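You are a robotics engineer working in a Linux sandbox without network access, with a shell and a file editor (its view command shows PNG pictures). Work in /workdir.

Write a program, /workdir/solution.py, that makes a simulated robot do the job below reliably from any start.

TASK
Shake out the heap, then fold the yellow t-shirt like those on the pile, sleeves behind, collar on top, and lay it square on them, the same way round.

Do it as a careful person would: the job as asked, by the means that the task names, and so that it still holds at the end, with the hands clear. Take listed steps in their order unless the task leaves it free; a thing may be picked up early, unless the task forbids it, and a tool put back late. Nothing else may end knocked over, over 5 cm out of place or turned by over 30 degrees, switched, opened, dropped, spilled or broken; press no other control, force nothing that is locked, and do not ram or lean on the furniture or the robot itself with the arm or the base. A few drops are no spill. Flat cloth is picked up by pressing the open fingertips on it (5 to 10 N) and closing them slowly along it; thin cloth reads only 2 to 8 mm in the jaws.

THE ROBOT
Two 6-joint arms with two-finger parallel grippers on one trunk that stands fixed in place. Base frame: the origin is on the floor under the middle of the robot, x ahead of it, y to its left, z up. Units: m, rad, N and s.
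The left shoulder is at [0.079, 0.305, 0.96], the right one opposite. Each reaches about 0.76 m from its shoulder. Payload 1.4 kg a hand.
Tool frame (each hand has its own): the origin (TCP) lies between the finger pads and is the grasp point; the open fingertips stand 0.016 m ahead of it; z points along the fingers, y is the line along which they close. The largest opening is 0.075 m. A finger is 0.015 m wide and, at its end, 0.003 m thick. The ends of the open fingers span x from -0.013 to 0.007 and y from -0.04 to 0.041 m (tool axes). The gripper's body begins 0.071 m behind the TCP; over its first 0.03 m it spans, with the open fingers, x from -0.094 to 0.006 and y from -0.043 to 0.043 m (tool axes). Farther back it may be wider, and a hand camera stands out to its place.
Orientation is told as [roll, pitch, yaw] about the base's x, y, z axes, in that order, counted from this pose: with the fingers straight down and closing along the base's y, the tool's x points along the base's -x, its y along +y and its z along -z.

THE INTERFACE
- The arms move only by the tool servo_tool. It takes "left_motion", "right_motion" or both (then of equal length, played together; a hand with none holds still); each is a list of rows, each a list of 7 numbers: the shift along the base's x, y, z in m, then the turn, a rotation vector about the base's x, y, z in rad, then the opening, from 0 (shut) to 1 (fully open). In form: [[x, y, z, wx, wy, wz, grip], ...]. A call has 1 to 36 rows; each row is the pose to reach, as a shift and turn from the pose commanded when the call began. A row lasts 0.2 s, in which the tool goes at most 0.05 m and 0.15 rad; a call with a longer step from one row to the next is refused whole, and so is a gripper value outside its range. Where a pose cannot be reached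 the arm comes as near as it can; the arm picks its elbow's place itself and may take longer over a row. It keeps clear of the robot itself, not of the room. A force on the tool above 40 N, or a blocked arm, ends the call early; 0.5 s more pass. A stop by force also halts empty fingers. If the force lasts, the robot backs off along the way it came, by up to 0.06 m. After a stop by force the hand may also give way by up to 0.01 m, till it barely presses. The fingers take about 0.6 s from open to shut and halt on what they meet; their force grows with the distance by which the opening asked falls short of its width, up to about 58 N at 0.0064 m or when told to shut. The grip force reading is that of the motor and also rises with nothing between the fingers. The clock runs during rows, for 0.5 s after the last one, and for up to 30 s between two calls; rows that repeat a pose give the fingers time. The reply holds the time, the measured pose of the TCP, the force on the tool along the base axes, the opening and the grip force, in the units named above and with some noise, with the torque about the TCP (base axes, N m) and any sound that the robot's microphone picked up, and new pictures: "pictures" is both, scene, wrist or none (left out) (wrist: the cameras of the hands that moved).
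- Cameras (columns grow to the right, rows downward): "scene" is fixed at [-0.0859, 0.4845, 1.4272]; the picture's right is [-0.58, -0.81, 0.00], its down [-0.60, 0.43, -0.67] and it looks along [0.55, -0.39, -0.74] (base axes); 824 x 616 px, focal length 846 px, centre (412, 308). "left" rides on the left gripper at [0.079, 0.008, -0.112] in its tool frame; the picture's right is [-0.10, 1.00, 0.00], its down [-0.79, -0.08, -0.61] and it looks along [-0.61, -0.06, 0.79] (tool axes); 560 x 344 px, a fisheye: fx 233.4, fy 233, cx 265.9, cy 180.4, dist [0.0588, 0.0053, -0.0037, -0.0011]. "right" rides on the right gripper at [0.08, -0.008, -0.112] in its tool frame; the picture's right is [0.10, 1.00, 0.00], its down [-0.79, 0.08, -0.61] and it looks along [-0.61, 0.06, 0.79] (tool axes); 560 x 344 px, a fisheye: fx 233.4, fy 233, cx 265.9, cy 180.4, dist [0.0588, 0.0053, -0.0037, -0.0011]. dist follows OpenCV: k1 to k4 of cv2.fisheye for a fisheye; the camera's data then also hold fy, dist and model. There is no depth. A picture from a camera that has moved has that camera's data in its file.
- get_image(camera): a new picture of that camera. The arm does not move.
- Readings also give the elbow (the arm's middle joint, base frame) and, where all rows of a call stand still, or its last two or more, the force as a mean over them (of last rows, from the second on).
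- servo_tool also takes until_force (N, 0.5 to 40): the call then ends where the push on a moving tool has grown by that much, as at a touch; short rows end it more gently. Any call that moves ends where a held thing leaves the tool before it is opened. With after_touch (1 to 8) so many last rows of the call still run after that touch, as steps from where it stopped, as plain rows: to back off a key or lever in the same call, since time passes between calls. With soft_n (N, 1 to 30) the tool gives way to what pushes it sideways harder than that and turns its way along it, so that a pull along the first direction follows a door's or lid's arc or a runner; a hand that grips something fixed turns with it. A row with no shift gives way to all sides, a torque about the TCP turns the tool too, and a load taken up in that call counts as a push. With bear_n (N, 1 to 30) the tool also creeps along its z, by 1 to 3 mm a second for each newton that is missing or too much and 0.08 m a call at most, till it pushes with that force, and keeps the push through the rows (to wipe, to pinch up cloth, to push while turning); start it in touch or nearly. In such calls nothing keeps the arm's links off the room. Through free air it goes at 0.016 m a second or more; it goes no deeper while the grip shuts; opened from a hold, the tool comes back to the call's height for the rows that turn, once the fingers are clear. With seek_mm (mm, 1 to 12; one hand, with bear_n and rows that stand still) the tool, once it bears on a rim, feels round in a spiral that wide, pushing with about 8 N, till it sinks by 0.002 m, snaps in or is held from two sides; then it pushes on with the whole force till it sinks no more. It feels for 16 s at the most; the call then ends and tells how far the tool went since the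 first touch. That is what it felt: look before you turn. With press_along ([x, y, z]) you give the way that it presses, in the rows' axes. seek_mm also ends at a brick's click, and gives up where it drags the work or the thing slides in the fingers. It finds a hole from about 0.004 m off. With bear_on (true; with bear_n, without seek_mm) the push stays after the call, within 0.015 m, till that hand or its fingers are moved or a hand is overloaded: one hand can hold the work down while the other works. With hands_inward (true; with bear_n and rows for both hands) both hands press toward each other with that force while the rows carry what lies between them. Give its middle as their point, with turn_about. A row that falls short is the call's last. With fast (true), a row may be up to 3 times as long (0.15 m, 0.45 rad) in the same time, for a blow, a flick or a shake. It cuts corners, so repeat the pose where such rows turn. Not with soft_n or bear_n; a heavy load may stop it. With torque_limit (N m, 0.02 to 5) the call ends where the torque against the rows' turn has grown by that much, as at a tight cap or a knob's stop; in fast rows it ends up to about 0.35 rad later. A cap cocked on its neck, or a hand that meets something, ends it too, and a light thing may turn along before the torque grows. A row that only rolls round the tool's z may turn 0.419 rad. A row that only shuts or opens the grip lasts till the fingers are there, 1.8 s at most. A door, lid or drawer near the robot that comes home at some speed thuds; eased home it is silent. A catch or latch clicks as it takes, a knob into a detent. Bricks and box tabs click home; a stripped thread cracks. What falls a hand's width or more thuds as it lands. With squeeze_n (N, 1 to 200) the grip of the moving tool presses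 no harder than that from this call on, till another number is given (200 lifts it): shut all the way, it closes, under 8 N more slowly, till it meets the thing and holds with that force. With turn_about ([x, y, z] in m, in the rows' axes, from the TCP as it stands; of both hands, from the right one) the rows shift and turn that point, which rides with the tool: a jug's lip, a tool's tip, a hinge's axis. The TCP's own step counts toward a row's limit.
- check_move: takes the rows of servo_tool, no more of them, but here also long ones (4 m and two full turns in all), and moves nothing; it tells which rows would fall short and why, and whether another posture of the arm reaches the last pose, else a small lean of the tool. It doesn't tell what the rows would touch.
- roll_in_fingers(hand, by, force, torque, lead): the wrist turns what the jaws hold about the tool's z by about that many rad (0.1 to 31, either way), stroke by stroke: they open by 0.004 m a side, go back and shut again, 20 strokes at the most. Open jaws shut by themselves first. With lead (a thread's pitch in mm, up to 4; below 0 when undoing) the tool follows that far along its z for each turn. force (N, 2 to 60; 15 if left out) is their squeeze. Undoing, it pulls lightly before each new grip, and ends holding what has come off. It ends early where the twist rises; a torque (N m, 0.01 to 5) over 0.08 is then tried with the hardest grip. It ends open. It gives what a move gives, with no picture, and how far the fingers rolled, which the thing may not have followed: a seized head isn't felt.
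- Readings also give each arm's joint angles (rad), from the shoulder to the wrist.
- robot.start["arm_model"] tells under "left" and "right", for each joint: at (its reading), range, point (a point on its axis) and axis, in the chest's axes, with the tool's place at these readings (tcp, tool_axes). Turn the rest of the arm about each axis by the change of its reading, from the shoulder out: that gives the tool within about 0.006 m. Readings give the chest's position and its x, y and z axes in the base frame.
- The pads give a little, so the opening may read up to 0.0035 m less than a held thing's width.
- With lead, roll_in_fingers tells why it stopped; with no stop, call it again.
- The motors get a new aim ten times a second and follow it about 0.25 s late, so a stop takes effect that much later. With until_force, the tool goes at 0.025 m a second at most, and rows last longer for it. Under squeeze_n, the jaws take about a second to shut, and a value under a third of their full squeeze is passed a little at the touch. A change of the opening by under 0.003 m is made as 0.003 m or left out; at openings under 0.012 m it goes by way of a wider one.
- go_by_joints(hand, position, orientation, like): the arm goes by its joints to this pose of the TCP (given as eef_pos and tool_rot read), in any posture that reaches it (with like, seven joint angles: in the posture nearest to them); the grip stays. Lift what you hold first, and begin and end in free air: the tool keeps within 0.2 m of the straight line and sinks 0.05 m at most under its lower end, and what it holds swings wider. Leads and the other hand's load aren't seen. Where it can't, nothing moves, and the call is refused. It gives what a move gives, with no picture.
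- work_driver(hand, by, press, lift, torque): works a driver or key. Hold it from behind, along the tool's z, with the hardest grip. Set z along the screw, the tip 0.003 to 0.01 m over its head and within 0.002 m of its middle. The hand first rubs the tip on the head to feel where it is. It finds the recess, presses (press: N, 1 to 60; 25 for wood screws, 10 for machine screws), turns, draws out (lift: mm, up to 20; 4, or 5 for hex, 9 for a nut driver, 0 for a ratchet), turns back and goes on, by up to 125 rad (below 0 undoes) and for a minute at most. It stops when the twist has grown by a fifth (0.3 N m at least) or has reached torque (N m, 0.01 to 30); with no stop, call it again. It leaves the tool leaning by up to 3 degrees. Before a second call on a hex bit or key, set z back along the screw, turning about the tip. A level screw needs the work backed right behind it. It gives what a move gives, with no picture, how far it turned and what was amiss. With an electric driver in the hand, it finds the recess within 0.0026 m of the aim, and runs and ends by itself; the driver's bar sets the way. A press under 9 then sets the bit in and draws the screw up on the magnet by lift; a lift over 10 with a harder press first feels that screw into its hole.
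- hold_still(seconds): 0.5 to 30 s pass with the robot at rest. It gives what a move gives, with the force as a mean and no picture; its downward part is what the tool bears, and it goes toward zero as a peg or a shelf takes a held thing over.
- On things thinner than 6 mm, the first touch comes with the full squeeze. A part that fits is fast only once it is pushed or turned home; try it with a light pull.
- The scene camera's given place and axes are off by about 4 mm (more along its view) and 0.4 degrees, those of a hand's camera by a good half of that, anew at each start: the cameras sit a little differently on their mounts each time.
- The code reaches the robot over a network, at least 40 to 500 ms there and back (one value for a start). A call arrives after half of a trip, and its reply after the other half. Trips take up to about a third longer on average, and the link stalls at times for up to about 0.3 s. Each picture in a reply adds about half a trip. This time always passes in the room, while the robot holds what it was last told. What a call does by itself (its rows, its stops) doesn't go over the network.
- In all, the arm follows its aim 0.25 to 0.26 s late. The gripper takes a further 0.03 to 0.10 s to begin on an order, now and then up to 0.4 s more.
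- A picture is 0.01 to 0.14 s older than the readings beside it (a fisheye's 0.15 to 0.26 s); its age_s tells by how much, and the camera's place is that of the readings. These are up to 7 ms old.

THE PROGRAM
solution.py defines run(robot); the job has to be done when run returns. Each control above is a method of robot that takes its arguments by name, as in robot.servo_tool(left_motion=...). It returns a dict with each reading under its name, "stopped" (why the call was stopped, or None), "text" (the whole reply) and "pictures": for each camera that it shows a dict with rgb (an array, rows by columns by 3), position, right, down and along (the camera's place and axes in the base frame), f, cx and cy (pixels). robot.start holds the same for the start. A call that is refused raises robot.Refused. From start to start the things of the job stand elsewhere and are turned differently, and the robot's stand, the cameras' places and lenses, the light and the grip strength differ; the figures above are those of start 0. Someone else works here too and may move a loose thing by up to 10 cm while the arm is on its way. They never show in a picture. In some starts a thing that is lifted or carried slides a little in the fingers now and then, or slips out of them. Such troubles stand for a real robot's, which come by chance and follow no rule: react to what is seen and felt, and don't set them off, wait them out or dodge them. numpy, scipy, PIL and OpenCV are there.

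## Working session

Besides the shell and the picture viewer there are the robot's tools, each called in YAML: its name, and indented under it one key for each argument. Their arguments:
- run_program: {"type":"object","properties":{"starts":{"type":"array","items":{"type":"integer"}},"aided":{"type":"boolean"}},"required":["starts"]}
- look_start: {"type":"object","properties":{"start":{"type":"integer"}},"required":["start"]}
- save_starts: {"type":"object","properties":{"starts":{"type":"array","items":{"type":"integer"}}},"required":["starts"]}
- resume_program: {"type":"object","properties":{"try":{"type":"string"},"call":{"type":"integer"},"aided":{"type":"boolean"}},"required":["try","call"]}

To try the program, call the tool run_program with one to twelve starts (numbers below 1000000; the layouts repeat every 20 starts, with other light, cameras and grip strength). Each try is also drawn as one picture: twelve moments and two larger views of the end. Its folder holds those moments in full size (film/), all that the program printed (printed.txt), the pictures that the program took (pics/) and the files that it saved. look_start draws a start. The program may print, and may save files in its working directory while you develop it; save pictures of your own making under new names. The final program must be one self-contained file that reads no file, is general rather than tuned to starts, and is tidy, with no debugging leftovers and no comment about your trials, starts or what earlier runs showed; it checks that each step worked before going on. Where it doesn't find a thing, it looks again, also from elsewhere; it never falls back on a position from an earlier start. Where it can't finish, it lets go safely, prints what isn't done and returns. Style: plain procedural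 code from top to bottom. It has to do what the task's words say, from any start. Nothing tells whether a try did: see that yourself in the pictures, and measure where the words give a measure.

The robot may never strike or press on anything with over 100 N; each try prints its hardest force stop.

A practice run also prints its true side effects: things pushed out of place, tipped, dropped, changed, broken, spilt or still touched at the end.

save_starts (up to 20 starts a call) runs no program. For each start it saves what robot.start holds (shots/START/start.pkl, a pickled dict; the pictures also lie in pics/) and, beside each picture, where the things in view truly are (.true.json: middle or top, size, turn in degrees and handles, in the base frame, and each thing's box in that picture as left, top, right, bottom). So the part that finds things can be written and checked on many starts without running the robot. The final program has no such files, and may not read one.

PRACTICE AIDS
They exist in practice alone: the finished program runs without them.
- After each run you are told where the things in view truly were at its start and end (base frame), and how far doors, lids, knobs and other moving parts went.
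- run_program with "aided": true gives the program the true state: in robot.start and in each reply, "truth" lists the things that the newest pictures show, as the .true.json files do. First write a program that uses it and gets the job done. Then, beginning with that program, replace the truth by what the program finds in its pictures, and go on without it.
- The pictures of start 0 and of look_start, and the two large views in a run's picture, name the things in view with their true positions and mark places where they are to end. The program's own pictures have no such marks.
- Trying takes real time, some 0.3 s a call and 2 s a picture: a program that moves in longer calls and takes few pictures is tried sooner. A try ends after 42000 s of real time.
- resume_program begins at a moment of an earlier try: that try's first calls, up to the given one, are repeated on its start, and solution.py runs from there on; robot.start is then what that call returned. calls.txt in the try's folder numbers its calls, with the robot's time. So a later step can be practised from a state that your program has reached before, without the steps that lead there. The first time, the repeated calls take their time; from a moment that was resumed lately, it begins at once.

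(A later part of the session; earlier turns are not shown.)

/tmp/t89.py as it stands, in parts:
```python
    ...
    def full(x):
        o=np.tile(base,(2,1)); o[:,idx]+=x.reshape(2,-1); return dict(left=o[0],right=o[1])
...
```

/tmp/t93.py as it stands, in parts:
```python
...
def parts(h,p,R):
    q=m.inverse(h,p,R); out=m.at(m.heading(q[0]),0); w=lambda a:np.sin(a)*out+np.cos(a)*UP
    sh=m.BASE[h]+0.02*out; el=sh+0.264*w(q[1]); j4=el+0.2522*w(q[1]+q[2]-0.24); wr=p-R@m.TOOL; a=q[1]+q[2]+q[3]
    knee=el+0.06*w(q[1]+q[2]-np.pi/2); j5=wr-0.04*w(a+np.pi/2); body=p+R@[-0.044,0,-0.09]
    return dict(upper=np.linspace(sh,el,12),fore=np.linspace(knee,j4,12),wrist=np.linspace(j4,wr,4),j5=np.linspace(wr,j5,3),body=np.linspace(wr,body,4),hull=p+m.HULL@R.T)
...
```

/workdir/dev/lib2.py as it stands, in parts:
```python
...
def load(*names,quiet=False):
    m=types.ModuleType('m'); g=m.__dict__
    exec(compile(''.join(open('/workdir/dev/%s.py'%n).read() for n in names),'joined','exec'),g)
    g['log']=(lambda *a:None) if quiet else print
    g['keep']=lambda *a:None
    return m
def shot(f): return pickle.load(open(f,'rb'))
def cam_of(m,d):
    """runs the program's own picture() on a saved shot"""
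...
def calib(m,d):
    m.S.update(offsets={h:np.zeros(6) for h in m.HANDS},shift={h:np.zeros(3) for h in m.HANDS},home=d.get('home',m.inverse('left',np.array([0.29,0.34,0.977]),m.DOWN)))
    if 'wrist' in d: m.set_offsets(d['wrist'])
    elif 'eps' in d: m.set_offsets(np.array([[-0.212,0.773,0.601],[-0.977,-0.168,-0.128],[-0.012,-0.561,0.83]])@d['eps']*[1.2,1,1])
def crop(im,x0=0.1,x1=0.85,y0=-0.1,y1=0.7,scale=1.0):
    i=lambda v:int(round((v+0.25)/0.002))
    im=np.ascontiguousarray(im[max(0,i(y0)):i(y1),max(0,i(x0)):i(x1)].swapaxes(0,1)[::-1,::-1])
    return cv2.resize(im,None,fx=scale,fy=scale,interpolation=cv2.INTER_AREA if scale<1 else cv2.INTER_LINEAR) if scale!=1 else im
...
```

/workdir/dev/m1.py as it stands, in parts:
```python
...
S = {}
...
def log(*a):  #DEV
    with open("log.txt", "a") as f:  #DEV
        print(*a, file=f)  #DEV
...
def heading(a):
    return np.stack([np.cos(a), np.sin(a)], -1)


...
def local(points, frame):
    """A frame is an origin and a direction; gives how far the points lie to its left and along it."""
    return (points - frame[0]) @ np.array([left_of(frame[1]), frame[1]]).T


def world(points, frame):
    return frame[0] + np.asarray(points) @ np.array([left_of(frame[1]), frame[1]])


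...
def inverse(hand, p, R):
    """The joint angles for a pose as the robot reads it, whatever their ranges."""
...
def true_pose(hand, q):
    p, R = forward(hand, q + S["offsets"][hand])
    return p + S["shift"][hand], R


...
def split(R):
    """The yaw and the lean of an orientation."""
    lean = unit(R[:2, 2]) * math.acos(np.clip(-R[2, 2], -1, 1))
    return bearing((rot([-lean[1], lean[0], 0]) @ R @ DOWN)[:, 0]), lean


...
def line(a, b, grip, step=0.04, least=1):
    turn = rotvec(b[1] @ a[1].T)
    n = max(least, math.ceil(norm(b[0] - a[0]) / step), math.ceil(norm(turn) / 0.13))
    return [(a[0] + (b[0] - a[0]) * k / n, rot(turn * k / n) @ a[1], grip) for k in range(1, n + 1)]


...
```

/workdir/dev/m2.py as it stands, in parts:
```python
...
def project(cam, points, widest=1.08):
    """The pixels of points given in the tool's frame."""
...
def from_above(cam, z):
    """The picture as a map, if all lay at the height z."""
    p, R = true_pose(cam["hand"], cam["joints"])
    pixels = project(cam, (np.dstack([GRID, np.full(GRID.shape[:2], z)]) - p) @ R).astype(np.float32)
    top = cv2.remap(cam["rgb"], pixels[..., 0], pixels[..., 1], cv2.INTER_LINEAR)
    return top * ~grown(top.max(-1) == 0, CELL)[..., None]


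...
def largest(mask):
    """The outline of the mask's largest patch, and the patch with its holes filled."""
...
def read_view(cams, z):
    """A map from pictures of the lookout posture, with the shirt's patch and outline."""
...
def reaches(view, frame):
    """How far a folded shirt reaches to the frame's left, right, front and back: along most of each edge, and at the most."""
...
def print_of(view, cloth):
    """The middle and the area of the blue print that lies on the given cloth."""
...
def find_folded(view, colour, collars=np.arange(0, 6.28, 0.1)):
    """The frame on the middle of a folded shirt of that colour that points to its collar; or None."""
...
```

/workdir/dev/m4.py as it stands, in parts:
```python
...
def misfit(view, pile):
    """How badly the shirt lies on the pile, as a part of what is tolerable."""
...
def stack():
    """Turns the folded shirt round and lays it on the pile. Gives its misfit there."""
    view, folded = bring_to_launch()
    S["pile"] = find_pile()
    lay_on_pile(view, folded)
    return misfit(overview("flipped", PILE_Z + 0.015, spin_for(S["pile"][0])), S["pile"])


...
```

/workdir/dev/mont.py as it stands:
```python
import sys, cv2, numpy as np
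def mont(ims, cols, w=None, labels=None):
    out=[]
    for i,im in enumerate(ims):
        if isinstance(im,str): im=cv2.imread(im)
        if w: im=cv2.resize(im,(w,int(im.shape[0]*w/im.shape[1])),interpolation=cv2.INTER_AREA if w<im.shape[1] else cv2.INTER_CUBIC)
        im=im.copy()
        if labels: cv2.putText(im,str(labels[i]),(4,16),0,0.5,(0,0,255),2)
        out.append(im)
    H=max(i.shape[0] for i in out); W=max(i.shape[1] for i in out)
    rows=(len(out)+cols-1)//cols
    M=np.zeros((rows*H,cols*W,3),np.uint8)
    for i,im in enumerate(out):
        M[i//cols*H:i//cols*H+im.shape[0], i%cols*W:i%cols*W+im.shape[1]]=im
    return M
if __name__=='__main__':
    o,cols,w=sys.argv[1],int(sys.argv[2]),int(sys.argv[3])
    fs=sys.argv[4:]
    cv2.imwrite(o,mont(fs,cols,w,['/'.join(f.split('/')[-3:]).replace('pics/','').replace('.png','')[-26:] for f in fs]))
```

run_program:
  starts: [140,141,142,143,146,147,149,152,153,154,155,159]

```text
start 140: the program ran to its end; ended at 701 s after 358 calls; force stops 0; side effects: none; picture: runs/051_start140/film.png
truly, at the start (base frame, m): yellow t-shirt middle [0.317, 0.342, 0.767], its own corners (two of the hem, then the upper outer ends) [[0.336, 0.289, 0.742], [0.386, 0.355, 0.742], [0.398, 0.397, 0.741], [0.277, 0.26, 0.741]], the middle of its top edge [0.285, 0.442, 0.749], 20% lying open; folded white t-shirt middle [0.078, 0.584, 0.771], turned -43.0 degrees; folded blue t-shirt middle [0.082, 0.595, 0.75], turned -46.0 degrees
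truly, at the end (base frame, m): yellow t-shirt middle [0.071, 0.59, 0.797], its own corners (two of the hem, then the upper outer ends) [[0.146, 0.684, 0.795], [0.176, 0.637, 0.791], [0.081, 0.612, 0.807], [0.082, 0.624, 0.792]], the middle of its top edge [0.146, 0.656, 0.804], 23% lying open
A step failed: the fold is not neat enough
The shirt lies folded on the pile.

start 141: the program ran to its end; ended at 1073 s after 547 calls; force stops 0; side effects: none; picture: runs/051_start141/film.png
truly, at the start (base frame, m): yellow t-shirt middle [0.314, 0.372, 0.767], its own corners (two of the hem, then the upper outer ends) [[0.301, 0.428, 0.742], [0.244, 0.367, 0.742], [0.228, 0.327, 0.741], [0.363, 0.45, 0.741]], the middle of its top edge [0.335, 0.27, 0.749], 20% lying open; folded white t-shirt middle [0.046, 0.622, 0.771], turned -60.0 degrees; folded blue t-shirt middle [0.053, 0.629, 0.75], turned -62.0 degrees
truly, at the end (base frame, m): yellow t-shirt middle [0.438, 0.292, 0.754], its own corners (two of the hem, then the upper outer ends) [[0.434, 0.516, 0.742], [0.51, 0.372, 0.745], [0.49, 0.101, 0.748], [0.472, 0.443, 0.746]], the middle of its top edge [0.377, 0.228, 0.751], 39% lying open
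The shirt is on the pile, but not neatly enough.
A step failed: the fold is not neat enough
While shaking out: the shirt's edge is out of reach
While shaking out: the shirt's edge is out of reach
While shaking out: the shirt's edge is out of reach
A step failed: the shirt would not lie flat
The shirt is not folded and stacked.

start 142: the program ran to its end; ended at 577 s after 278 calls; force stops 0; side effects: none; picture: runs/051_start142/film.png
truly, at the start (base frame, m): yellow t-shirt middle [0.328, 0.35, 0.767], its own corners (two of the hem, then the upper outer ends) [[0.383, 0.334, 0.742], [0.359, 0.414, 0.742], [0.332, 0.448, 0.741], [0.371, 0.269, 0.741]], the middle of its top edge [0.229, 0.383, 0.749], 20% lying open; folded white t-shirt middle [0.011, 0.572, 0.771], turned -47.0 degrees; folded blue t-shirt middle [0.017, 0.58, 0.75], turned -50.0 degrees
truly, at the end (base frame, m): yellow t-shirt middle [0.002, 0.578, 0.797], its own corners (two of the hem, then the upper outer ends) [[0.071, 0.676, 0.791], [0.105, 0.583, 0.783], [0.014, 0.622, 0.804], [0.036, 0.618, 0.79]], the middle of its top edge [0.079, 0.652, 0.786], 28% lying open
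The shirt lies folded on the pile.

start 143: the program ran to its end; ended at 411 s after 211 calls; force stops 0; side effects: none; picture: runs/051_start143/film.png
truly, at the start (base frame, m): yellow t-shirt middle [0.314, 0.372, 0.767], its own corners (two of the hem, then the upper outer ends) [[0.3, 0.427, 0.742], [0.244, 0.367, 0.742], [0.228, 0.326, 0.741], [0.362, 0.45, 0.741]], the middle of its top edge [0.336, 0.27, 0.749], 20% lying open
truly, at the end (base frame, m): yellow t-shirt middle [-0.017, 0.595, 0.797], its own corners (two of the hem, then the upper outer ends) [[0.016, 0.7, 0.796], [0.086, 0.612, 0.793], [-0.011, 0.645, 0.811], [-0.017, 0.63, 0.8]], the middle of its top edge [0.068, 0.668, 0.783], 29% lying open
The shirt lies folded on the pile.

start 146: the program ran to its end; ended at 1056 s after 433 calls; force stops 0; side effects: none; picture: runs/051_start146/film.png
truly, at the start (base frame, m): yellow t-shirt middle [0.318, 0.343, 0.767], its own corners (two of the hem, then the upper outer ends) [[0.342, 0.291, 0.742], [0.386, 0.361, 0.742], [0.394, 0.404, 0.741], [0.285, 0.257, 0.741]], the middle of its top edge [0.278, 0.439, 0.749], 20% lying open; folded white t-shirt middle [0.026, 0.636, 0.771], turned -26.0 degrees; folded blue t-shirt middle [0.026, 0.649, 0.75], turned -28.0 degrees
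truly, at the end (base frame, m): yellow t-shirt middle [0.486, 0.22, 0.745], its own corners (two of the hem, then the upper outer ends) [[0.216, 0.16, 0.75], [0.338, 0.449, 0.749], [0.648, 0.35, 0.741], [0.527, 0.031, 0.741]], the middle of its top edge [0.669, 0.151, 0.742], 92% lying open; folded white t-shirt middle [0.026, 0.636, 0.771], turned -25.0 degrees; folded blue t-shirt middle [0.026, 0.649, 0.75], turned -28.0 degrees
The shirt is on the pile, but not neatly enough.
A step failed: the shirt would not lie flat
The shirt is not folded and stacked.

start 147: the program ran to its end; ended at 635 s after 281 calls; force stops 0; side effects: none; picture: runs/051_start147/film.png
truly, at the start (base frame, m): yellow t-shirt middle [0.326, 0.366, 0.767], its own corners (two of the hem, then the upper outer ends) [[0.362, 0.411, 0.742], [0.279, 0.419, 0.742], [0.237, 0.408, 0.741], [0.417, 0.376, 0.741]], the middle of its top edge [0.258, 0.288, 0.749], 20% lying open; folded white t-shirt middle [0.07, 0.641, 0.771], turned -58.0 degrees; folded blue t-shirt middle [0.078, 0.647, 0.75], turned -60.0 degrees
truly, at the end (base frame, m): yellow t-shirt middle [0.064, 0.634, 0.796], its own corners (two of the hem, then the upper outer ends) [[0.116, 0.721, 0.794], [0.164, 0.597, 0.785], [0.159, 0.645, 0.793], [0.098, 0.639, 0.794]], the middle of its top edge [0.163, 0.704, 0.782], 32% lying open
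The shirt is on the pile, but not neatly enough.

start 149: the program ran to its end; ended at 437 s after 218 calls; force stops 0; side effects: none; picture: runs/051_start149/film.png
truly, at the start (base frame, m): yellow t-shirt middle [0.33, 0.357, 0.767], its own corners (two of the hem, then the upper outer ends) [[0.386, 0.367, 0.742], [0.328, 0.427, 0.742], [0.289, 0.446, 0.741], [0.405, 0.305, 0.741]], the middle of its top edge [0.226, 0.341, 0.749], 20% lying open; folded white t-shirt middle [0.035, 0.639, 0.771], turned -63.0 degrees; folded blue t-shirt middle [0.041, 0.647, 0.75], turned -66.0 degrees
truly, at the end (base frame, m): yellow t-shirt middle [0.03, 0.636, 0.796], its own corners (two of the hem, then the upper outer ends) [[0.099, 0.715, 0.792], [0.138, 0.65, 0.793], [0.043, 0.666, 0.805], [0.046, 0.639, 0.789]], the middle of its top edge [0.137, 0.667, 0.784], 27% lying open
The shirt lies folded on the pile.

start 152: the program ran to its end; ended at 399 s after 177 calls; force stops 0; side effects: none; picture: runs/051_start152/film.png
truly, at the start (base frame, m): yellow t-shirt middle [0.313, 0.342, 0.767], its own corners (two of the hem, then the upper outer ends) [[0.319, 0.285, 0.742], [0.383, 0.338, 0.742], [0.405, 0.375, 0.741], [0.254, 0.272, 0.741]], the middle of its top edge [0.306, 0.446, 0.749], 20% lying open
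truly, at the end (base frame, m): yellow t-shirt middle [-0.031, 0.592, 0.796], its own corners (two of the hem, then the upper outer ends) [[0.009, 0.73, 0.779], [0.031, 0.623, 0.788], [0.007, 0.65, 0.8], [-0.024, 0.628, 0.794]], the middle of its top edge [0.039, 0.671, 0.783], 26% lying open
The shirt lies folded on the pile.

start 153: the program ran to its end; ended at 489 s after 234 calls; force stops 0; side effects: none; picture: runs/051_start153/film.png
truly, at the start (base frame, m): yellow t-shirt middle [0.317, 0.342, 0.767], its own corners (two of the hem, then the upper outer ends) [[0.339, 0.289, 0.742], [0.386, 0.358, 0.742], [0.396, 0.4, 0.741], [0.281, 0.258, 0.741]], the middle of its top edge [0.281, 0.44, 0.749], 20% lying open; folded white t-shirt middle [0.04, 0.641, 0.771], turned -53.0 degrees
truly, at the end (base frame, m): yellow t-shirt middle [0.033, 0.641, 0.796], its own corners (two of the hem, then the upper outer ends) [[0.085, 0.736, 0.786], [0.126, 0.673, 0.791], [0.055, 0.689, 0.808], [0.045, 0.668, 0.787]], the middle of its top edge [0.113, 0.711, 0.783], 28% lying open
The shirt lies folded on the pile.

start 154: the program ran to its end; ended at 345 s after 153 calls; force stops 0; side effects: none; picture: runs/051_start154/film.png
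truly, at the start (base frame, m): yellow t-shirt middle [0.301, 0.351, 0.767], its own corners (two of the hem, then the upper outer ends) [[0.254, 0.319, 0.742], [0.331, 0.287, 0.742], [0.374, 0.287, 0.741], [0.211, 0.369, 0.741]], the middle of its top edge [0.389, 0.407, 0.749], 20% lying open; folded white t-shirt middle [0.045, 0.658, 0.771], turned -22.0 degrees; folded blue t-shirt middle [0.045, 0.669, 0.75], turned -25.0 degrees
truly, at the end (base frame, m): yellow t-shirt middle [0.036, 0.654, 0.799], its own corners (two of the hem, then the upper outer ends) [[0.057, 0.762, 0.798], [0.085, 0.718, 0.795], [0.059, 0.681, 0.811], [0.04, 0.679, 0.786]], the middle of its top edge [0.086, 0.74, 0.795], 24% lying open
The shirt lies folded on the pile.

start 155: the program ran to its end; ended at 602 s after 309 calls; force stops 0; side effects: none; picture: runs/051_start155/film.png
truly, at the start (base frame, m): yellow t-shirt middle [0.305, 0.368, 0.767], its own corners (two of the hem, then the upper outer ends) [[0.26, 0.403, 0.742], [0.253, 0.32, 0.742], [0.266, 0.278, 0.741], [0.293, 0.459, 0.741]], the middle of its top edge [0.386, 0.302, 0.749], 20% lying open
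truly, at the end (base frame, m): yellow t-shirt middle [0.021, 0.651, 0.796], its own corners (two of the hem, then the upper outer ends) [[0.029, 0.712, 0.785], [0.115, 0.697, 0.785], [0.015, 0.706, 0.803], [0.069, 0.681, 0.795]], the middle of its top edge [0.082, 0.753, 0.783], 27% lying open
While shaking out: the shirt's edge is out of reach
While shaking out: the shirt's edge is out of reach
The shirt lies folded on the pile.

start 159: the program ran to its end; ended at 1026 s after 519 calls; force stops 1, the hardest at 43 N; side effects: none; picture: runs/051_start159/film.png
truly, at the start (base frame, m): yellow t-shirt middle [0.301, 0.362, 0.767], its own corners (two of the hem, then the upper outer ends) [[0.244, 0.369, 0.742], [0.281, 0.294, 0.742], [0.313, 0.265, 0.741], [0.244, 0.434, 0.741]], the middle of its top edge [0.404, 0.346, 0.749], 20% lying open; folded white t-shirt middle [0.042, 0.565, 0.771], turned -75.0 degrees; folded blue t-shirt middle [0.046, 0.573, 0.75], turned -78.0 degrees
truly, at the end (base frame, m): yellow t-shirt middle [0.037, 0.567, 0.796], its own corners (two of the hem, then the upper outer ends) [[0.097, 0.623, 0.803], [0.134, 0.567, 0.783], [0.075, 0.599, 0.796], [0.079, 0.572, 0.786]], the middle of its top edge [0.146, 0.582, 0.783], 26% lying open
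While shaking out: a move was stopped: stopped in row 1 (left hand): the force on the tool passed its limit at 43 N (the readings are from after the stop); the commanded pose is now the measured one
The shirt is on the pile, but not neatly enough.
While shaking out: the fingers got no hold on the shirt
The shirt is on the pile, but not neatly enough.
```

```bash
cd /workdir; for d in runs/051_*; do echo $d $(ls $d/pics | grep -c png); done; ls runs/051_start141/pics | head -20 | tr '\n' ' '; head -5 runs/051_start141/calls.txt; cat runs/051_start141/pics/002_left.json; ls -la runs/051_start141/pics | tail -3; ls -la --time-style=full-iso runs/051_*/printed.txt | awk '{print $7,$9}'
```

```text
runs/051_start140 80
runs/051_start141 131
runs/051_start142 62
runs/051_start143 48
runs/051_start146 96
runs/051_start147 65
runs/051_start149 51
runs/051_start152 42
runs/051_start153 57
runs/051_start154 38
runs/051_start155 73
runs/051_start159 122
000_left.json 000_left.png 000_right.json 000_right.png 000_scene.json 000_scene.png 002_left.json 002_left.png 005_left.json 005_left.png 018_left.json 018_left.png 021_left.json 021_left.png 034_left.json 034_left.png 037_left.json 037_left.png 038_right.json 038_right.png 1 4.0 s servo_tool
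2 4.1 s get_image
3 7.3 s servo_tool
4 7.4 s get_image
5 8.9 s servo_tool
{"position": [0.3282, 0.143, 1.3456], "right": [-0.7233, -0.116, -0.6808], "down": [-0.4066, 0.8683, 0.2841], "along": [0.5582, 0.4823, -0.6752], "f": 233.4, "cx": 265.9, "cy": 180.4, "fy": 233.0, "dist": [0.0588, 0.0053, -0.0037, -0.0011], "model": "fisheye", "age_s": 0.227}-rw-r--r-- 1 agent agent 210405 Jan  1  1970 591_left.png
-rw-r--r-- 1 agent agent    274 Jan  1  1970 593_left.json
-rw-r--r-- 1 agent agent 213121 Jan  1  1970 593_left.png
21:06:05.573542799 runs/051_start140/printed.txt
22:15:02.885356997 runs/051_start141/printed.txt
20:36:06.217623607 runs/051_start142/printed.txt
19:56:23.009730634 runs/051_start143/printed.txt
22:22:18.657337427 runs/051_start146/printed.txt
20:51:01.109583418 runs/051_start147/printed.txt
20:08:24.717698223 runs/051_start149/printed.txt
19:58:14.257725638 runs/051_start152/printed.txt
20:11:11.021690754 runs/051_start153/printed.txt
19:41:19.153771225 runs/051_start154/printed.txt
20:44:03.121602189 runs/051_start155/printed.txt
22:07:39.397376914 runs/051_start159/printed.txt
```

```bash
cd /workdir; cat > dev/lib3.py <<'E'
"""pictures of runs without logs"""
import sys,json,os; sys.path.insert(0,'/workdir/dev')
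from lib2 import *
m=load('m1','m2','m3','m4',quiet=True)
_ref={h:cam_of(m,shot(sorted(glob.glob('/workdir/runs/050_start137/shot_*_%s_hover.pkl'%h))[0])) for h in m.HANDS}
def zero(w=(0,0,0)):
    calib(m,dict(wrist=np.array(w,float))); m.S['pile']=None
zero()
def pic(f):
    j=json.load(open(f[:-4]+'.json')); h='left' if 'left' in os.path.basename(f) else 'right'; ref=_ref[h]
    A=np.column_stack([j['right'],j['down'],j['along']]); U,_,V=np.linalg.svd(A@ref['axes'].T); R=U@V; p=np.array(j['position'])-R@ref['position']
    cam=dict(j,rgb=np.maximum(cv2.imread(f)[...,::-1],1),hand=h,joints=m.inverse(h,p,R),position=ref['position'],axes=ref['axes'],p=p,R=R,f_=f)
    cam['look']=p[2]>1.15; cam['spin']=cam['joints'][0]+0.12
    if cam['look']:
        finger=m.FINGER+[0,0.004,0]
        for part in (finger,finger*[1,-1,1],m.PALM): cv2.fillConvexPoly(cam['rgb'],cv2.convexHull(np.int32(m.project(cam,part,3))),(0,0,0))
    return cam
def pics(run):
    fs=[f for f in sorted(glob.glob(run+'/pics/*.png')) if not os.path.basename(f).startswith('000')]
    ts=[float(l.split()[1]) for l in open(run+'/calls.txt') if 'get_image' in l]
    out=[pic(f) for f in fs]
    for c,t in zip(out,ts): c['t']=t
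    return out
def rect(cam,fr,z,hw,w0,w1,s):
    W=m.world(np.stack(np.meshgrid(np.arange(hw,-hw,-s),np.arange(w1,w0,-s)),-1),fr); p,R=m.true_pose(cam['hand'],cam['joints'])
    pix=m.project(cam,(np.dstack([W,np.full(W.shape[:2],z)])-p)@R).astype(np.float32)
    return np.ascontiguousarray(cv2.remap(cam['rgb'],pix[...,0],pix[...,1],cv2.INTER_CUBIC)[...,::-1])
def stackings(cs):
    """(pile picture, final picture) of each laying"""
    out=[]
    for i,c in enumerate(cs):
        if i>1 and c['look'] and c['spin']>1.1 and not cs[i-1]['look'] and cs[i-2]['look'] and cs[i-2]['spin']>1.1 and cs[i-1]['p'][0]>0.25: out.append((cs[i-2],c))
    return out
E
cat > /tmp/t102.py <<'E'
import sys; sys.path.insert(0,'/workdir/dev')
from lib3 import *
np.set_printoptions(precision=3,suppress=True,linewidth=200)
ims=[];names=[]; m.log=lambda *a:(print('   ',*a) if a[0].split()[0] in('FINAL','CHECK') else None)
for r in sys.argv[2:]:
    for a,b in stackings(pics(r)):
        pile=m.find_folded(m.read_view([a],m.PILE_Z-0.01),'pale')
        if not pile: continue
        print(r[-3:],b['t']); w=m.misfit(m.read_view([b],0.797),pile); print('    misfit %.2f'%w)
        s=0.001; im=rect(b,pile,0.797,0.16,-0.17,0.17,s); P=lambda q:(int((0.16-q[0])/s),int((0.17-q[1])/s))
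        cv2.rectangle(im,P((0.0945,0.1145)),P((-0.0945,-0.1145)),(0,0,255),1); ims.append(im); names.append('%s t%d %.2f'%(r[-3:],b['t'],w))
cv2.imwrite('/workdir/view/a.png',mont(ims,int(sys.argv[1]),None,names))
E
python /tmp/t102.py 5 runs/051_*
```

```text
140 700.5
    FINAL edges [ 0.001 -0.016  0.009 -0.009] turn -0.04
    CHECK sizes [-0.016 -0.   ] out [0.003 0.001 0.011 0.004] print 0.004
    misfit 0.72
141 380.4
    FINAL edges [ 0.017  0.014 -0.001  0.026] turn 0.03
    CHECK sizes [0.031 0.025] out [0.009 0.003 0.008 0.002] print -0.013
    misfit 1.34
142 577.2
    FINAL edges [ 0.011 -0.004  0.007 -0.002] turn -0.05
    CHECK sizes [0.006 0.002] out [0.002 0.001 0.009 0.002] print 0.010
    misfit 0.55
143 411.2
    FINAL edges [0.014 0.001 0.004 0.003] turn 0.02
    CHECK sizes [0.015 0.006] out [0.003 0.002 0.008 0.004] print -0.002
    misfit 0.67
146 386.5
    FINAL edges [ 0.01  -0.009  0.013  0.017] turn 0.11
    CHECK sizes [0.002 0.027] out [0.005 0.01  0.008 0.002] print -0.004
    misfit 1.16
147 635.0
    FINAL edges [ 0.011  0.009  0.02  -0.011] turn 0.02
    CHECK sizes [0.02  0.009] out [0.002 0.002 0.011 0.003] print 0.000
    misfit 0.93
149 436.9
    FINAL edges [-0.007  0.018 -0.003  0.01 ] turn -0.02
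    CHECK sizes [0.011 0.007] out [0.003 0.006 0.008 0.002] print -0.011
    misfit 0.83
152 398.9
    FINAL edges [ 0.01  -0.007  0.012 -0.003] turn 0.06
    CHECK sizes [0.002 0.01 ] out [0.006 0.002 0.009 0.001] print 0.007
    misfit 0.56
153 488.5
    FINAL edges [ 0.028  0.011 -0.005  0.011] turn 0.07
    CHECK sizes [0.038 0.008] out [0.003 0.008 0.01  0.002] print 0.001
    misfit 1.64
154 344.6
    FINAL edges [-0.007 -0.005 -0.004 -0.003] turn 0.05
    CHECK sizes [-0.011 -0.003] out [0.004 0.009 0.008 0.002] print -0.008
    misfit 0.53
155 601.7
    FINAL edges [-0.002  0.004  0.009  0.002] turn 0.00
    CHECK sizes [0.003 0.011] out [0.007 0.014 0.007 0.002] print -0.000
    misfit 0.80
159 644.0
    misfit inf
159 1025.6
    FINAL edges [-0.014  0.004  0.007 -0.003] turn 0.00
    CHECK sizes [-0.01   0.003] out [0.008 0.004 0.009 0.001] print -0.020
    misfit 1.00
```

View /workdir/view/a.png

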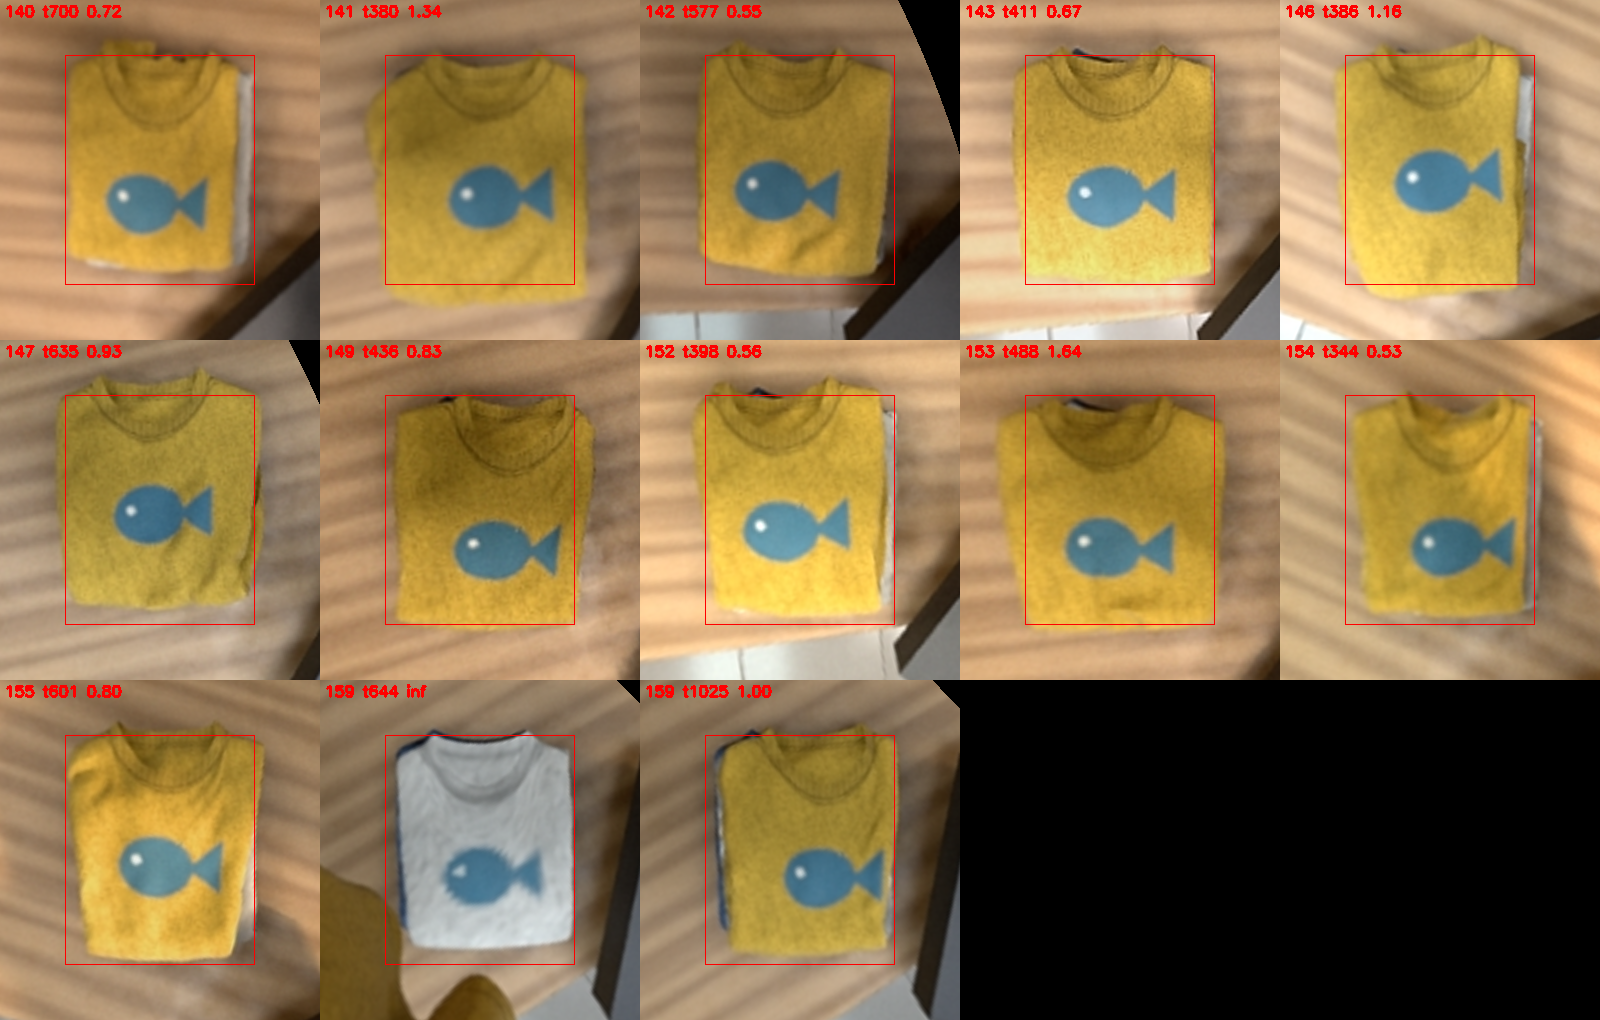

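```bash
cd /workdir; cat > /tmp/t103.py <<'E'
"""measures the laid shirt with the wrist offset fitted to the white shirt's true place and the print's size"""
import sys; sys.path.insert(0,'/workdir/dev')
from lib3 import *
np.set_printoptions(precision=3,suppress=True,linewidth=200)
ims=[];names=[]; out=[]
def white(a):
    v=m.read_view([a],m.PILE_Z-0.01); pile=m.find_folded(v,'pale')
    if not pile: return None,None,None
    inside=(np.abs(m.local(m.GRID,pile))<[0.125,0.145]).all(-1)
    v['outline'],v['patch']=m.largest((v['pale']|v['blue'])&inside)
    return pile,m.reaches(v,pile),m.print_of(v,v['pale'])[1]
for r in sys.argv[2:]:
    for a,b in stackings(pics(r)):
        zero(); pile,re0,area=white(a)
        if not pile: continue
        ws=np.array([-0.08,0,0.08,0.16]); sizes=[]
        for w in ws:
            zero((w,0,0)); p,re,_=white(a); sizes.append(re[0][0]+re[0][1]+re[0][2]+re[0][3] if p else np.nan)
        sizes=np.array(sizes); ok=~np.isnan(sizes); k=np.polyfit(ws[ok],sizes[ok],1); w=(float(sys.argv[1])-k[1])/k[0]
        zero((w,0,0)); pile,re,area=white(a); v=m.read_view([b],0.797)
        m.log=lambda *a:(out.append(' '.join(map(str,a))) if a[0].split()[0] in('FINAL','CHECK') else None); out.clear()
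        bad=m.misfit(v,pile)
        print(r[-3:],'t%4d w%+.3f'%(b['t'],w),'white',re[0][:2].sum().round(3),re[0][2:].sum().round(3),'fish %.2f %.2f'%(area*1e3,m.print_of(v,v['yellow'])[1]*1e3),*out,'=> %.2f'%bad)
        s=0.001; im=rect(b,pile,0.797,0.16,-0.17,0.17,s); P=lambda q:(int((0.16-q[0])/s),int((0.17-q[1])/s))
        cv2.rectangle(im,P((0.0945,0.1145)),P((-0.0945,-0.1145)),(0,0,255),1); ims.append(im); names.append('%s t%d %.2f'%(r[-3:],b['t'],bad))
cv2.imwrite('/workdir/view/a.png',mont(ims,5,None,names))
E
python - <<'E'
import sys; sys.path.insert(0,'/workdir/dev')
from lib3 import *
np.set_printoptions(precision=3,suppress=True,linewidth=200)
for r in sorted(glob.glob('runs/050_*')):
    f=sorted(glob.glob(r+'/shot_*_pile.pkl'))
    if not f: continue
    d=shot(f[-1]); a=cam_of(m,d); v=m.read_view([a],m.PILE_Z-0.01); pile=m.find_folded(v,'pale')
    inside=(np.abs(m.local(m.GRID,pile))<[0.125,0.145]).all(-1); v['outline'],v['patch']=m.largest((v['pale']|v['blue'])&inside)
    re=m.reaches(v,pile); print(r[-3:],d['wrist'],re[0],re[1],'sum %.3f'%re[0].sum(),'fish %.2f'%(1e3*m.print_of(v,v['pale'])[1]),pile[0])
E
```

```text
124 [-0.012 -0.018  0.04 ] [0.089 0.089 0.111 0.102] [0.092 0.09  0.119 0.103] sum 0.391 fish 3.54 [0.086 0.594]
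125 [ 0.063 -0.022 -0.023] [0.093 0.085 0.109 0.105] [0.095 0.088 0.119 0.106] sum 0.392 fish 3.24 [-0.006  0.624]
128 [ 0.043  0.047 -0.043] [0.09  0.09  0.108 0.108] [0.092 0.091 0.116 0.109] sum 0.396 fish 3.13 [0.062 0.625]
130 [-0.04   0.005 -0.014] [0.091 0.087 0.11  0.103] [0.093 0.088 0.118 0.105] sum 0.391 fish 3.08 [0.049 0.565]
131 [0.054 0.012 0.036] [0.092 0.091 0.108 0.108] [0.094 0.092 0.115 0.111] sum 0.400 fish 2.98 [0.094 0.595]
133 [0.105 0.005 0.001] [0.091 0.09  0.109 0.108] [0.093 0.094 0.116 0.109] sum 0.399 fish 3.36 [0.035 0.649]
135 [-0.044  0.003 -0.007] [0.092 0.09  0.114 0.105] [0.093 0.093 0.121 0.105] sum 0.400 fish 3.84 [0.026 0.653]
136 [ 0.041  0.009 -0.027] [0.088 0.089 0.105 0.107] [0.09  0.09  0.114 0.109] sum 0.390 fish 2.68 [0.062 0.588]
137 [-0.005  0.034  0.034] [0.092 0.088 0.109 0.107] [0.092 0.092 0.116 0.109] sum 0.396 fish 3.74 [0.042 0.561]
138 [ 0.059 -0.01  -0.001] [0.091 0.09  0.108 0.108] [0.093 0.093 0.118 0.11 ] sum 0.397 fish 3.24 [0.029 0.612]
```

```bash
cd /workdir; python /tmp/t103.py 0.395 runs/051_*; python - <<'E'
import sys; sys.path.insert(0,'/workdir/dev')
from lib3 import *
ims=[];names=[]
for r,t0,t1 in (('141',375,1100),('146',380,1100)):
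    for c in pics('runs/051_start'+r):
        if c['look'] and t0<=c['t']<=t1:
            im=np.ascontiguousarray(m.from_above(c,0.746)[...,::-1]); ims.append(crop(im,0.16,0.8,-0.1,0.62,0.45) if c['spin']<0.9 else crop(im,-0.14,0.5,0.2,0.92,0.45)); names.append('%s %d'%(r,c['t']))
cv2.imwrite('view/b.png',mont(ims,12,None,names))
E
```

```text
140 t 700 w+0.126 white 0.177 0.217 fish 2.76 2.74 FINAL edges [-0.004 -0.018  0.014 -0.017] turn -0.03 CHECK sizes [-0.022 -0.003] out [0.003 0.001 0.01  0.003] print 0.005 => 0.94
141 t 380 w+0.094 white 0.178 0.215 fish 3.18 3.26 FINAL edges [0.011 0.01  0.005 0.012] turn 0.03 CHECK sizes [0.02  0.018] out [0.008 0.002 0.007 0.001] print -0.011 => 0.89
142 t 577 w+0.020 white 0.18 0.212 fish 3.20 3.26 FINAL edges [ 0.012 -0.006  0.008 -0.005] turn -0.03 CHECK sizes [0.006 0.002] out [0.002 0.001 0.01  0.002] print 0.011 => 0.56
143 t 411 w+0.076 white 0.178 0.215 fish 3.34 3.34 FINAL edges [ 0.012 -0.004  0.005 -0.003] turn -0.01 CHECK sizes [0.008 0.002] out [0.003 0.001 0.008 0.004] print -0.002 => 0.54
146 t 386 w+0.012 white 0.177 0.215 fish 3.59 3.73 FINAL edges [ 0.009 -0.008  0.014  0.016] turn 0.11 CHECK sizes [0.001 0.026] out [0.005 0.009 0.007 0.002] print -0.004 => 1.13
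147 t 635 w-0.076 white 0.18 0.215 fish 3.88 3.62 FINAL edges [ 0.013  0.014  0.017 -0.003] turn 0.00 CHECK sizes [0.027 0.014] out [0.002 0.002 0.01  0.003] print -0.000 => 1.16
149 t 436 w+0.112 white 0.178 0.215 fish 3.16 3.04 FINAL edges [-0.011  0.009  0.004 -0.007] turn -0.03 CHECK sizes [-0.001 -0.002] out [0.003 0.005 0.008 0.002] print -0.009 => 0.52
152 t 398 w+0.117 white 0.178 0.217 fish 3.24 3.13 FINAL edges [ 0.007 -0.014  0.011 -0.008] turn 0.05 CHECK sizes [-0.008  0.003] out [0.005 0.002 0.009 0.002] print 0.008 => 0.65
153 t 488 w+0.122 white 0.18 0.215 fish 3.02 2.87 FINAL edges [ 0.013  0.005  0.003 -0.008] turn 0.06 CHECK sizes [ 0.018 -0.005] out [0.004 0.006 0.007 0.002] print 0.003 => 0.78
154 t 344 w+0.109 white 0.178 0.214 fish 3.31 3.02 FINAL edges [-0.019 -0.004  0.002 -0.017] turn 0.07 CHECK sizes [-0.021 -0.012] out [0.002 0.009 0.009 0.002] print -0.007 => 0.93
155 t 601 w-0.002 white 0.18 0.215 fish 2.84 3.07 FINAL edges [-0.002  0.005  0.009  0.002] turn -0.01 CHECK sizes [0.003 0.011] out [0.007 0.013 0.007 0.002] print -0.000 => 0.77
159 t 644 w+0.198 white 0.182 0.217 fish 3.76 0.00 => inf
159 t1025 w+0.175 white 0.182 0.215 fish 3.74 3.40 FINAL edges [-0.01  -0.005  0.024 -0.028] turn 0.02 CHECK sizes [-0.01  -0.004] out [0.007 0.004 0.009 0.002] print -0.017 => 1.29
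```

View /workdir/view/b.png

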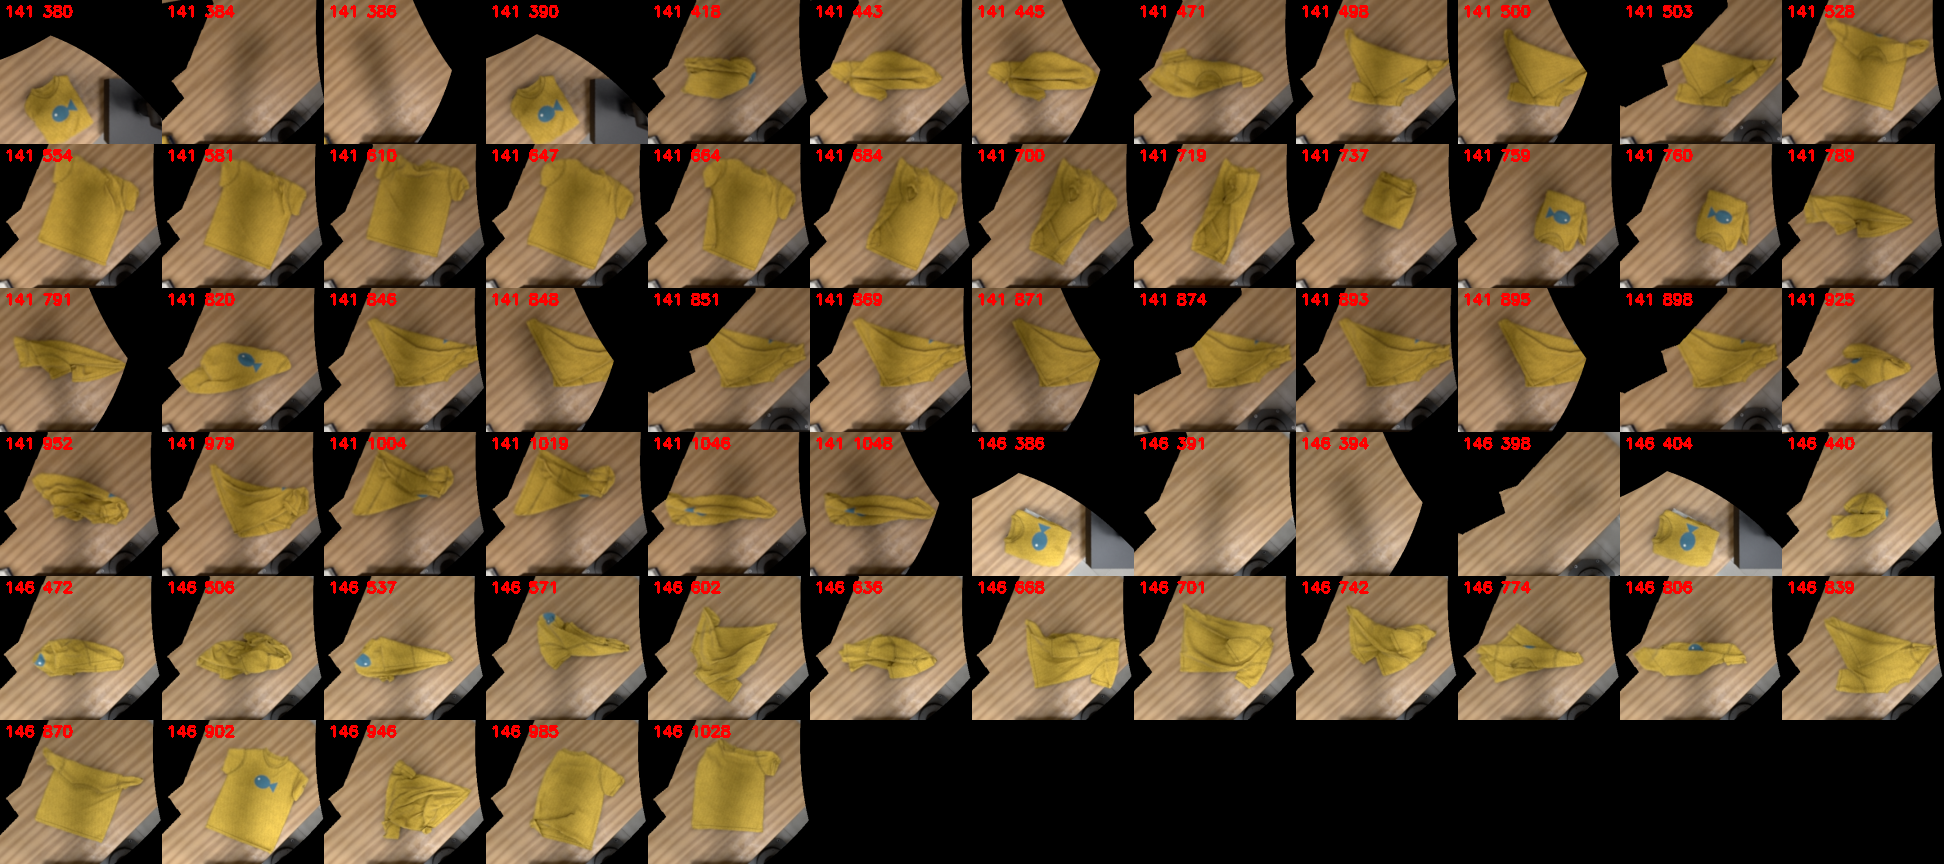

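```bash
cd /workdir; python - <<'E'
import sys; sys.path.insert(0,'/workdir/dev')
from lib3 import *
ims=[];names=[]
for c in pics('runs/051_start159'):
    if 575<=c['t']<=720: ims.append(cv2.resize(cv2.imread(c['f_']),None,fx=0.7,fy=0.7,interpolation=cv2.INTER_AREA)); names.append('%d %s'%(c['t'],c['hand'][0]))
cv2.imwrite('view/a.png',mont(ims,5,None,names))
E
awk '$2>600 && $2<660' runs/051_start159/calls.txt | awk '{printf "%s ",$2}'; ls runs/051_start159/film; python - <<'E'
import re,glob,numpy as np
for d in sorted(glob.glob('/workdir/runs/04[0-7]_*'))[-40:]:
    try: L=np.array(sorted(set((float(m[1]),float(m[2])) for m in re.finditer(r't=([\d.]+) \((\d+)s\)',open(d+'/log.txt').read()))))
    except: continue
    if len(L)>5 and len(glob.glob(d[:17]+'*'))<7: print(d[14:],len(glob.glob(d[:17]+'*')),'%.0f s at %.1f'%(L[-1,0]-L[0,0],L[1:,1].sum()/(L[-1,0]-L[0,0])))
E
```

```text
601.7 604.1 607.0 607.1 610.3 610.4 615.0 615.1 616.7 618.3 621.0 622.8 624.9 626.7 628.7 631.5 634.4 637.0 639.8 643.9 644.0 645.9 646.0 651.0 651.1 653.2 653.3 655.9 656.0 00_0s.png
01_38s.png
02_78s.png
03_119s.png
04_165s.png
05_233s.png
06_335s.png
07_464s.png
08_640s.png
09_752s.png
10_882s.png
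11_1026s.png
040_start40 1 92 s at 11.2
041_start40 1 82 s at 9.6
044_start40 1 52 s at 11.0
045_start40 1 50 s at 9.6
046_start40 1 55 s at 8.0
047_start40 1 80 s at 11.3
```

View /workdir/view/a.png

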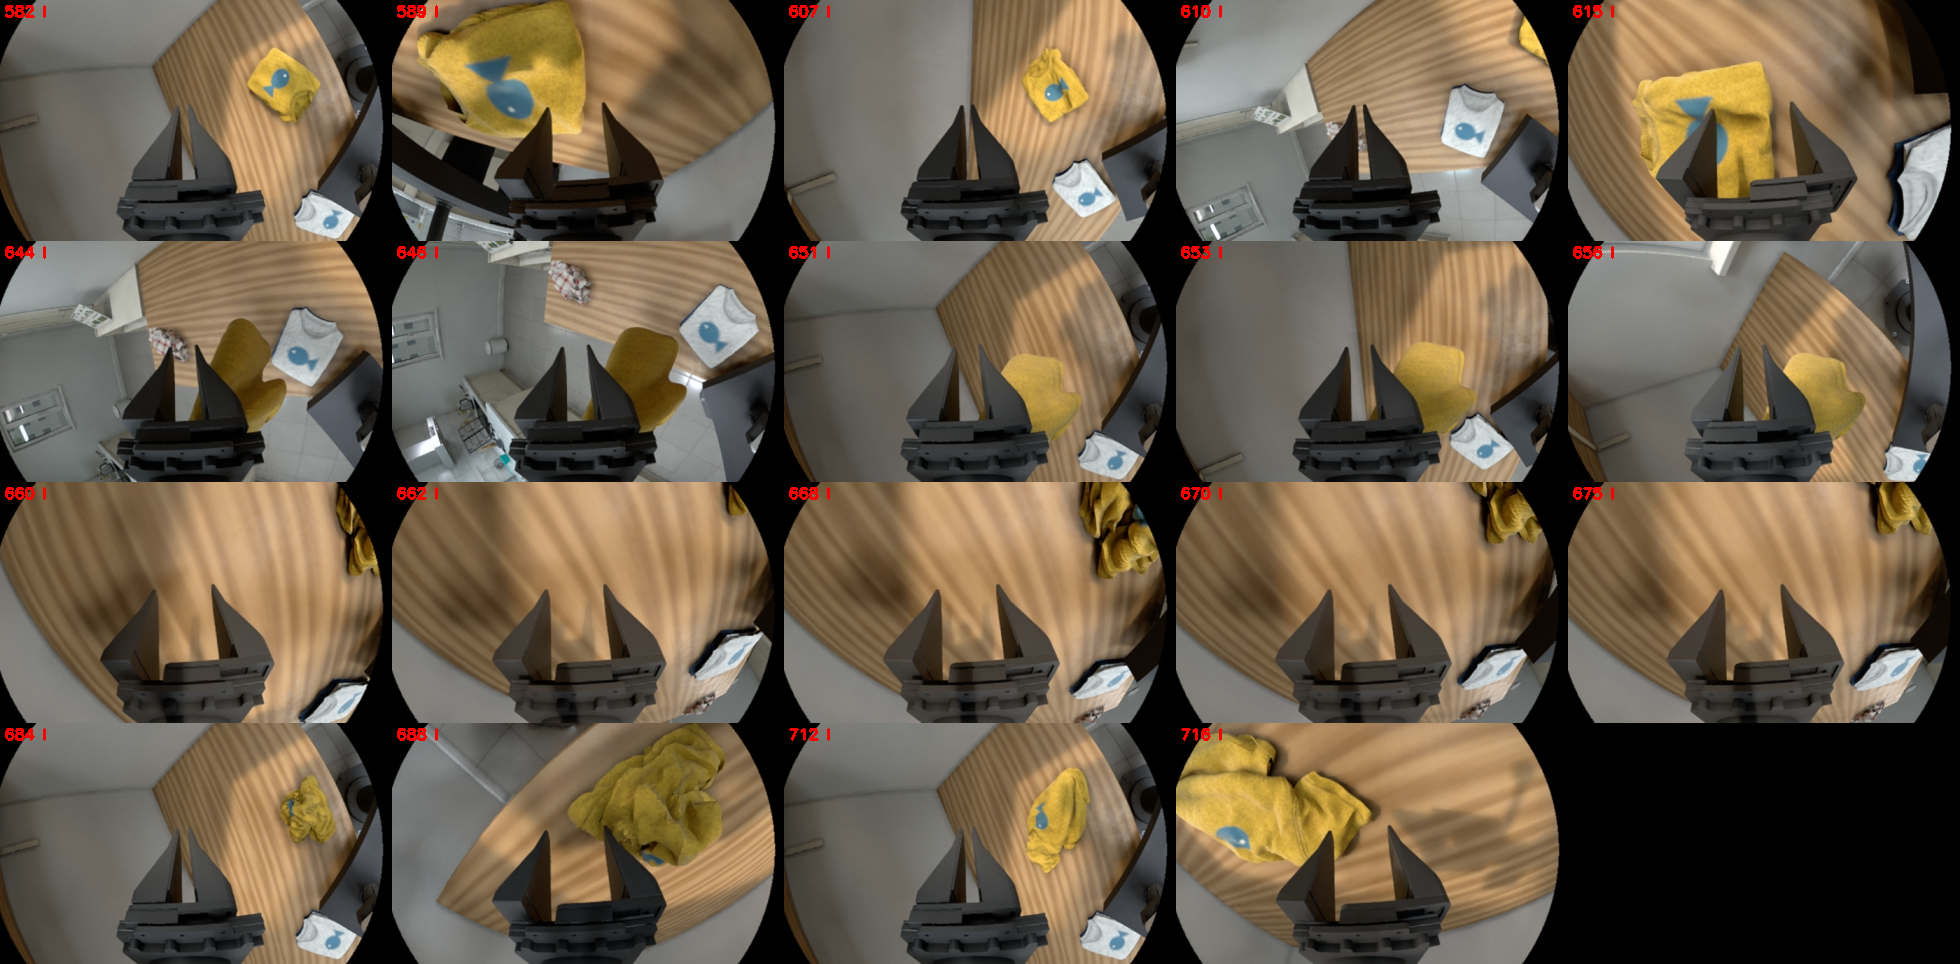

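```bash
cd /workdir; cat > /tmp/t104.py <<'E'
import sys; sys.path.insert(0,'/workdir/dev')
from lib3 import *
cols=[]
for r in sys.argv[1:]:
    cs=pics(r); L=[c for c in cs if c['look']]
    V=[m.read_view([c],0.752) if c['spin']<1.1 else None for c in L]
    area=[v['patch'].sum()*4e-6 if v else 0 for v in V]
    for i in range(3,len(L)):
        v=V[i]
        if not v or not 0.03<area[i]<0.058 or not 0.025<area[i-1]<0.056 or not 0.055<area[i-2]<0.095 or L[i]['spin']>0.2: continue
        f=m.find_folded(v,'yellow')
        if not f or m.print_of(V[i-1],V[i-1]['yellow'])[1]>0.001: continue
        (cx,cy),(w,h),a=cv2.minAreaRect(np.float32(V[i-2]['outline'])); way=m.heading(np.radians(a+(90 if h>w else 0))); way=way*np.sign(way[0]); fr=(np.array([cx,cy])-0.2125*way,way)
        s=0.0016; parts=[rect(L[i-2],fr,0.748,0.115,-0.03,0.45,s),rect(L[i-1],fr,0.755,0.115,0.11,0.42,s),rect(L[i],f,0.755,0.115,-0.14,0.14,s)]
        f2=m.find_folded(V[i+1],'yellow') if i+1<len(L) and V[i+1] and L[i+1]['spin']>0.3 else None
        parts.append(rect(L[i+1],f2,0.755,0.115,-0.14,0.14,s) if f2 else parts[-1]*0)
        im=np.vstack(parts); cv2.putText(im,'%s %d'%(r[-3:],L[i]['t']),(2,14),0,0.5,(0,0,255),2)
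        for u in (0.092,-0.092): cv2.line(im,(int((0.115-u)/s),0),(int((0.115-u)/s),2000),(0,0,255),1)
        cols.append(im)
cv2.imwrite('view/a.png',np.hstack(cols)); print(len(cols))
E
python /tmp/t104.py runs/051_*
```

```text
14
```

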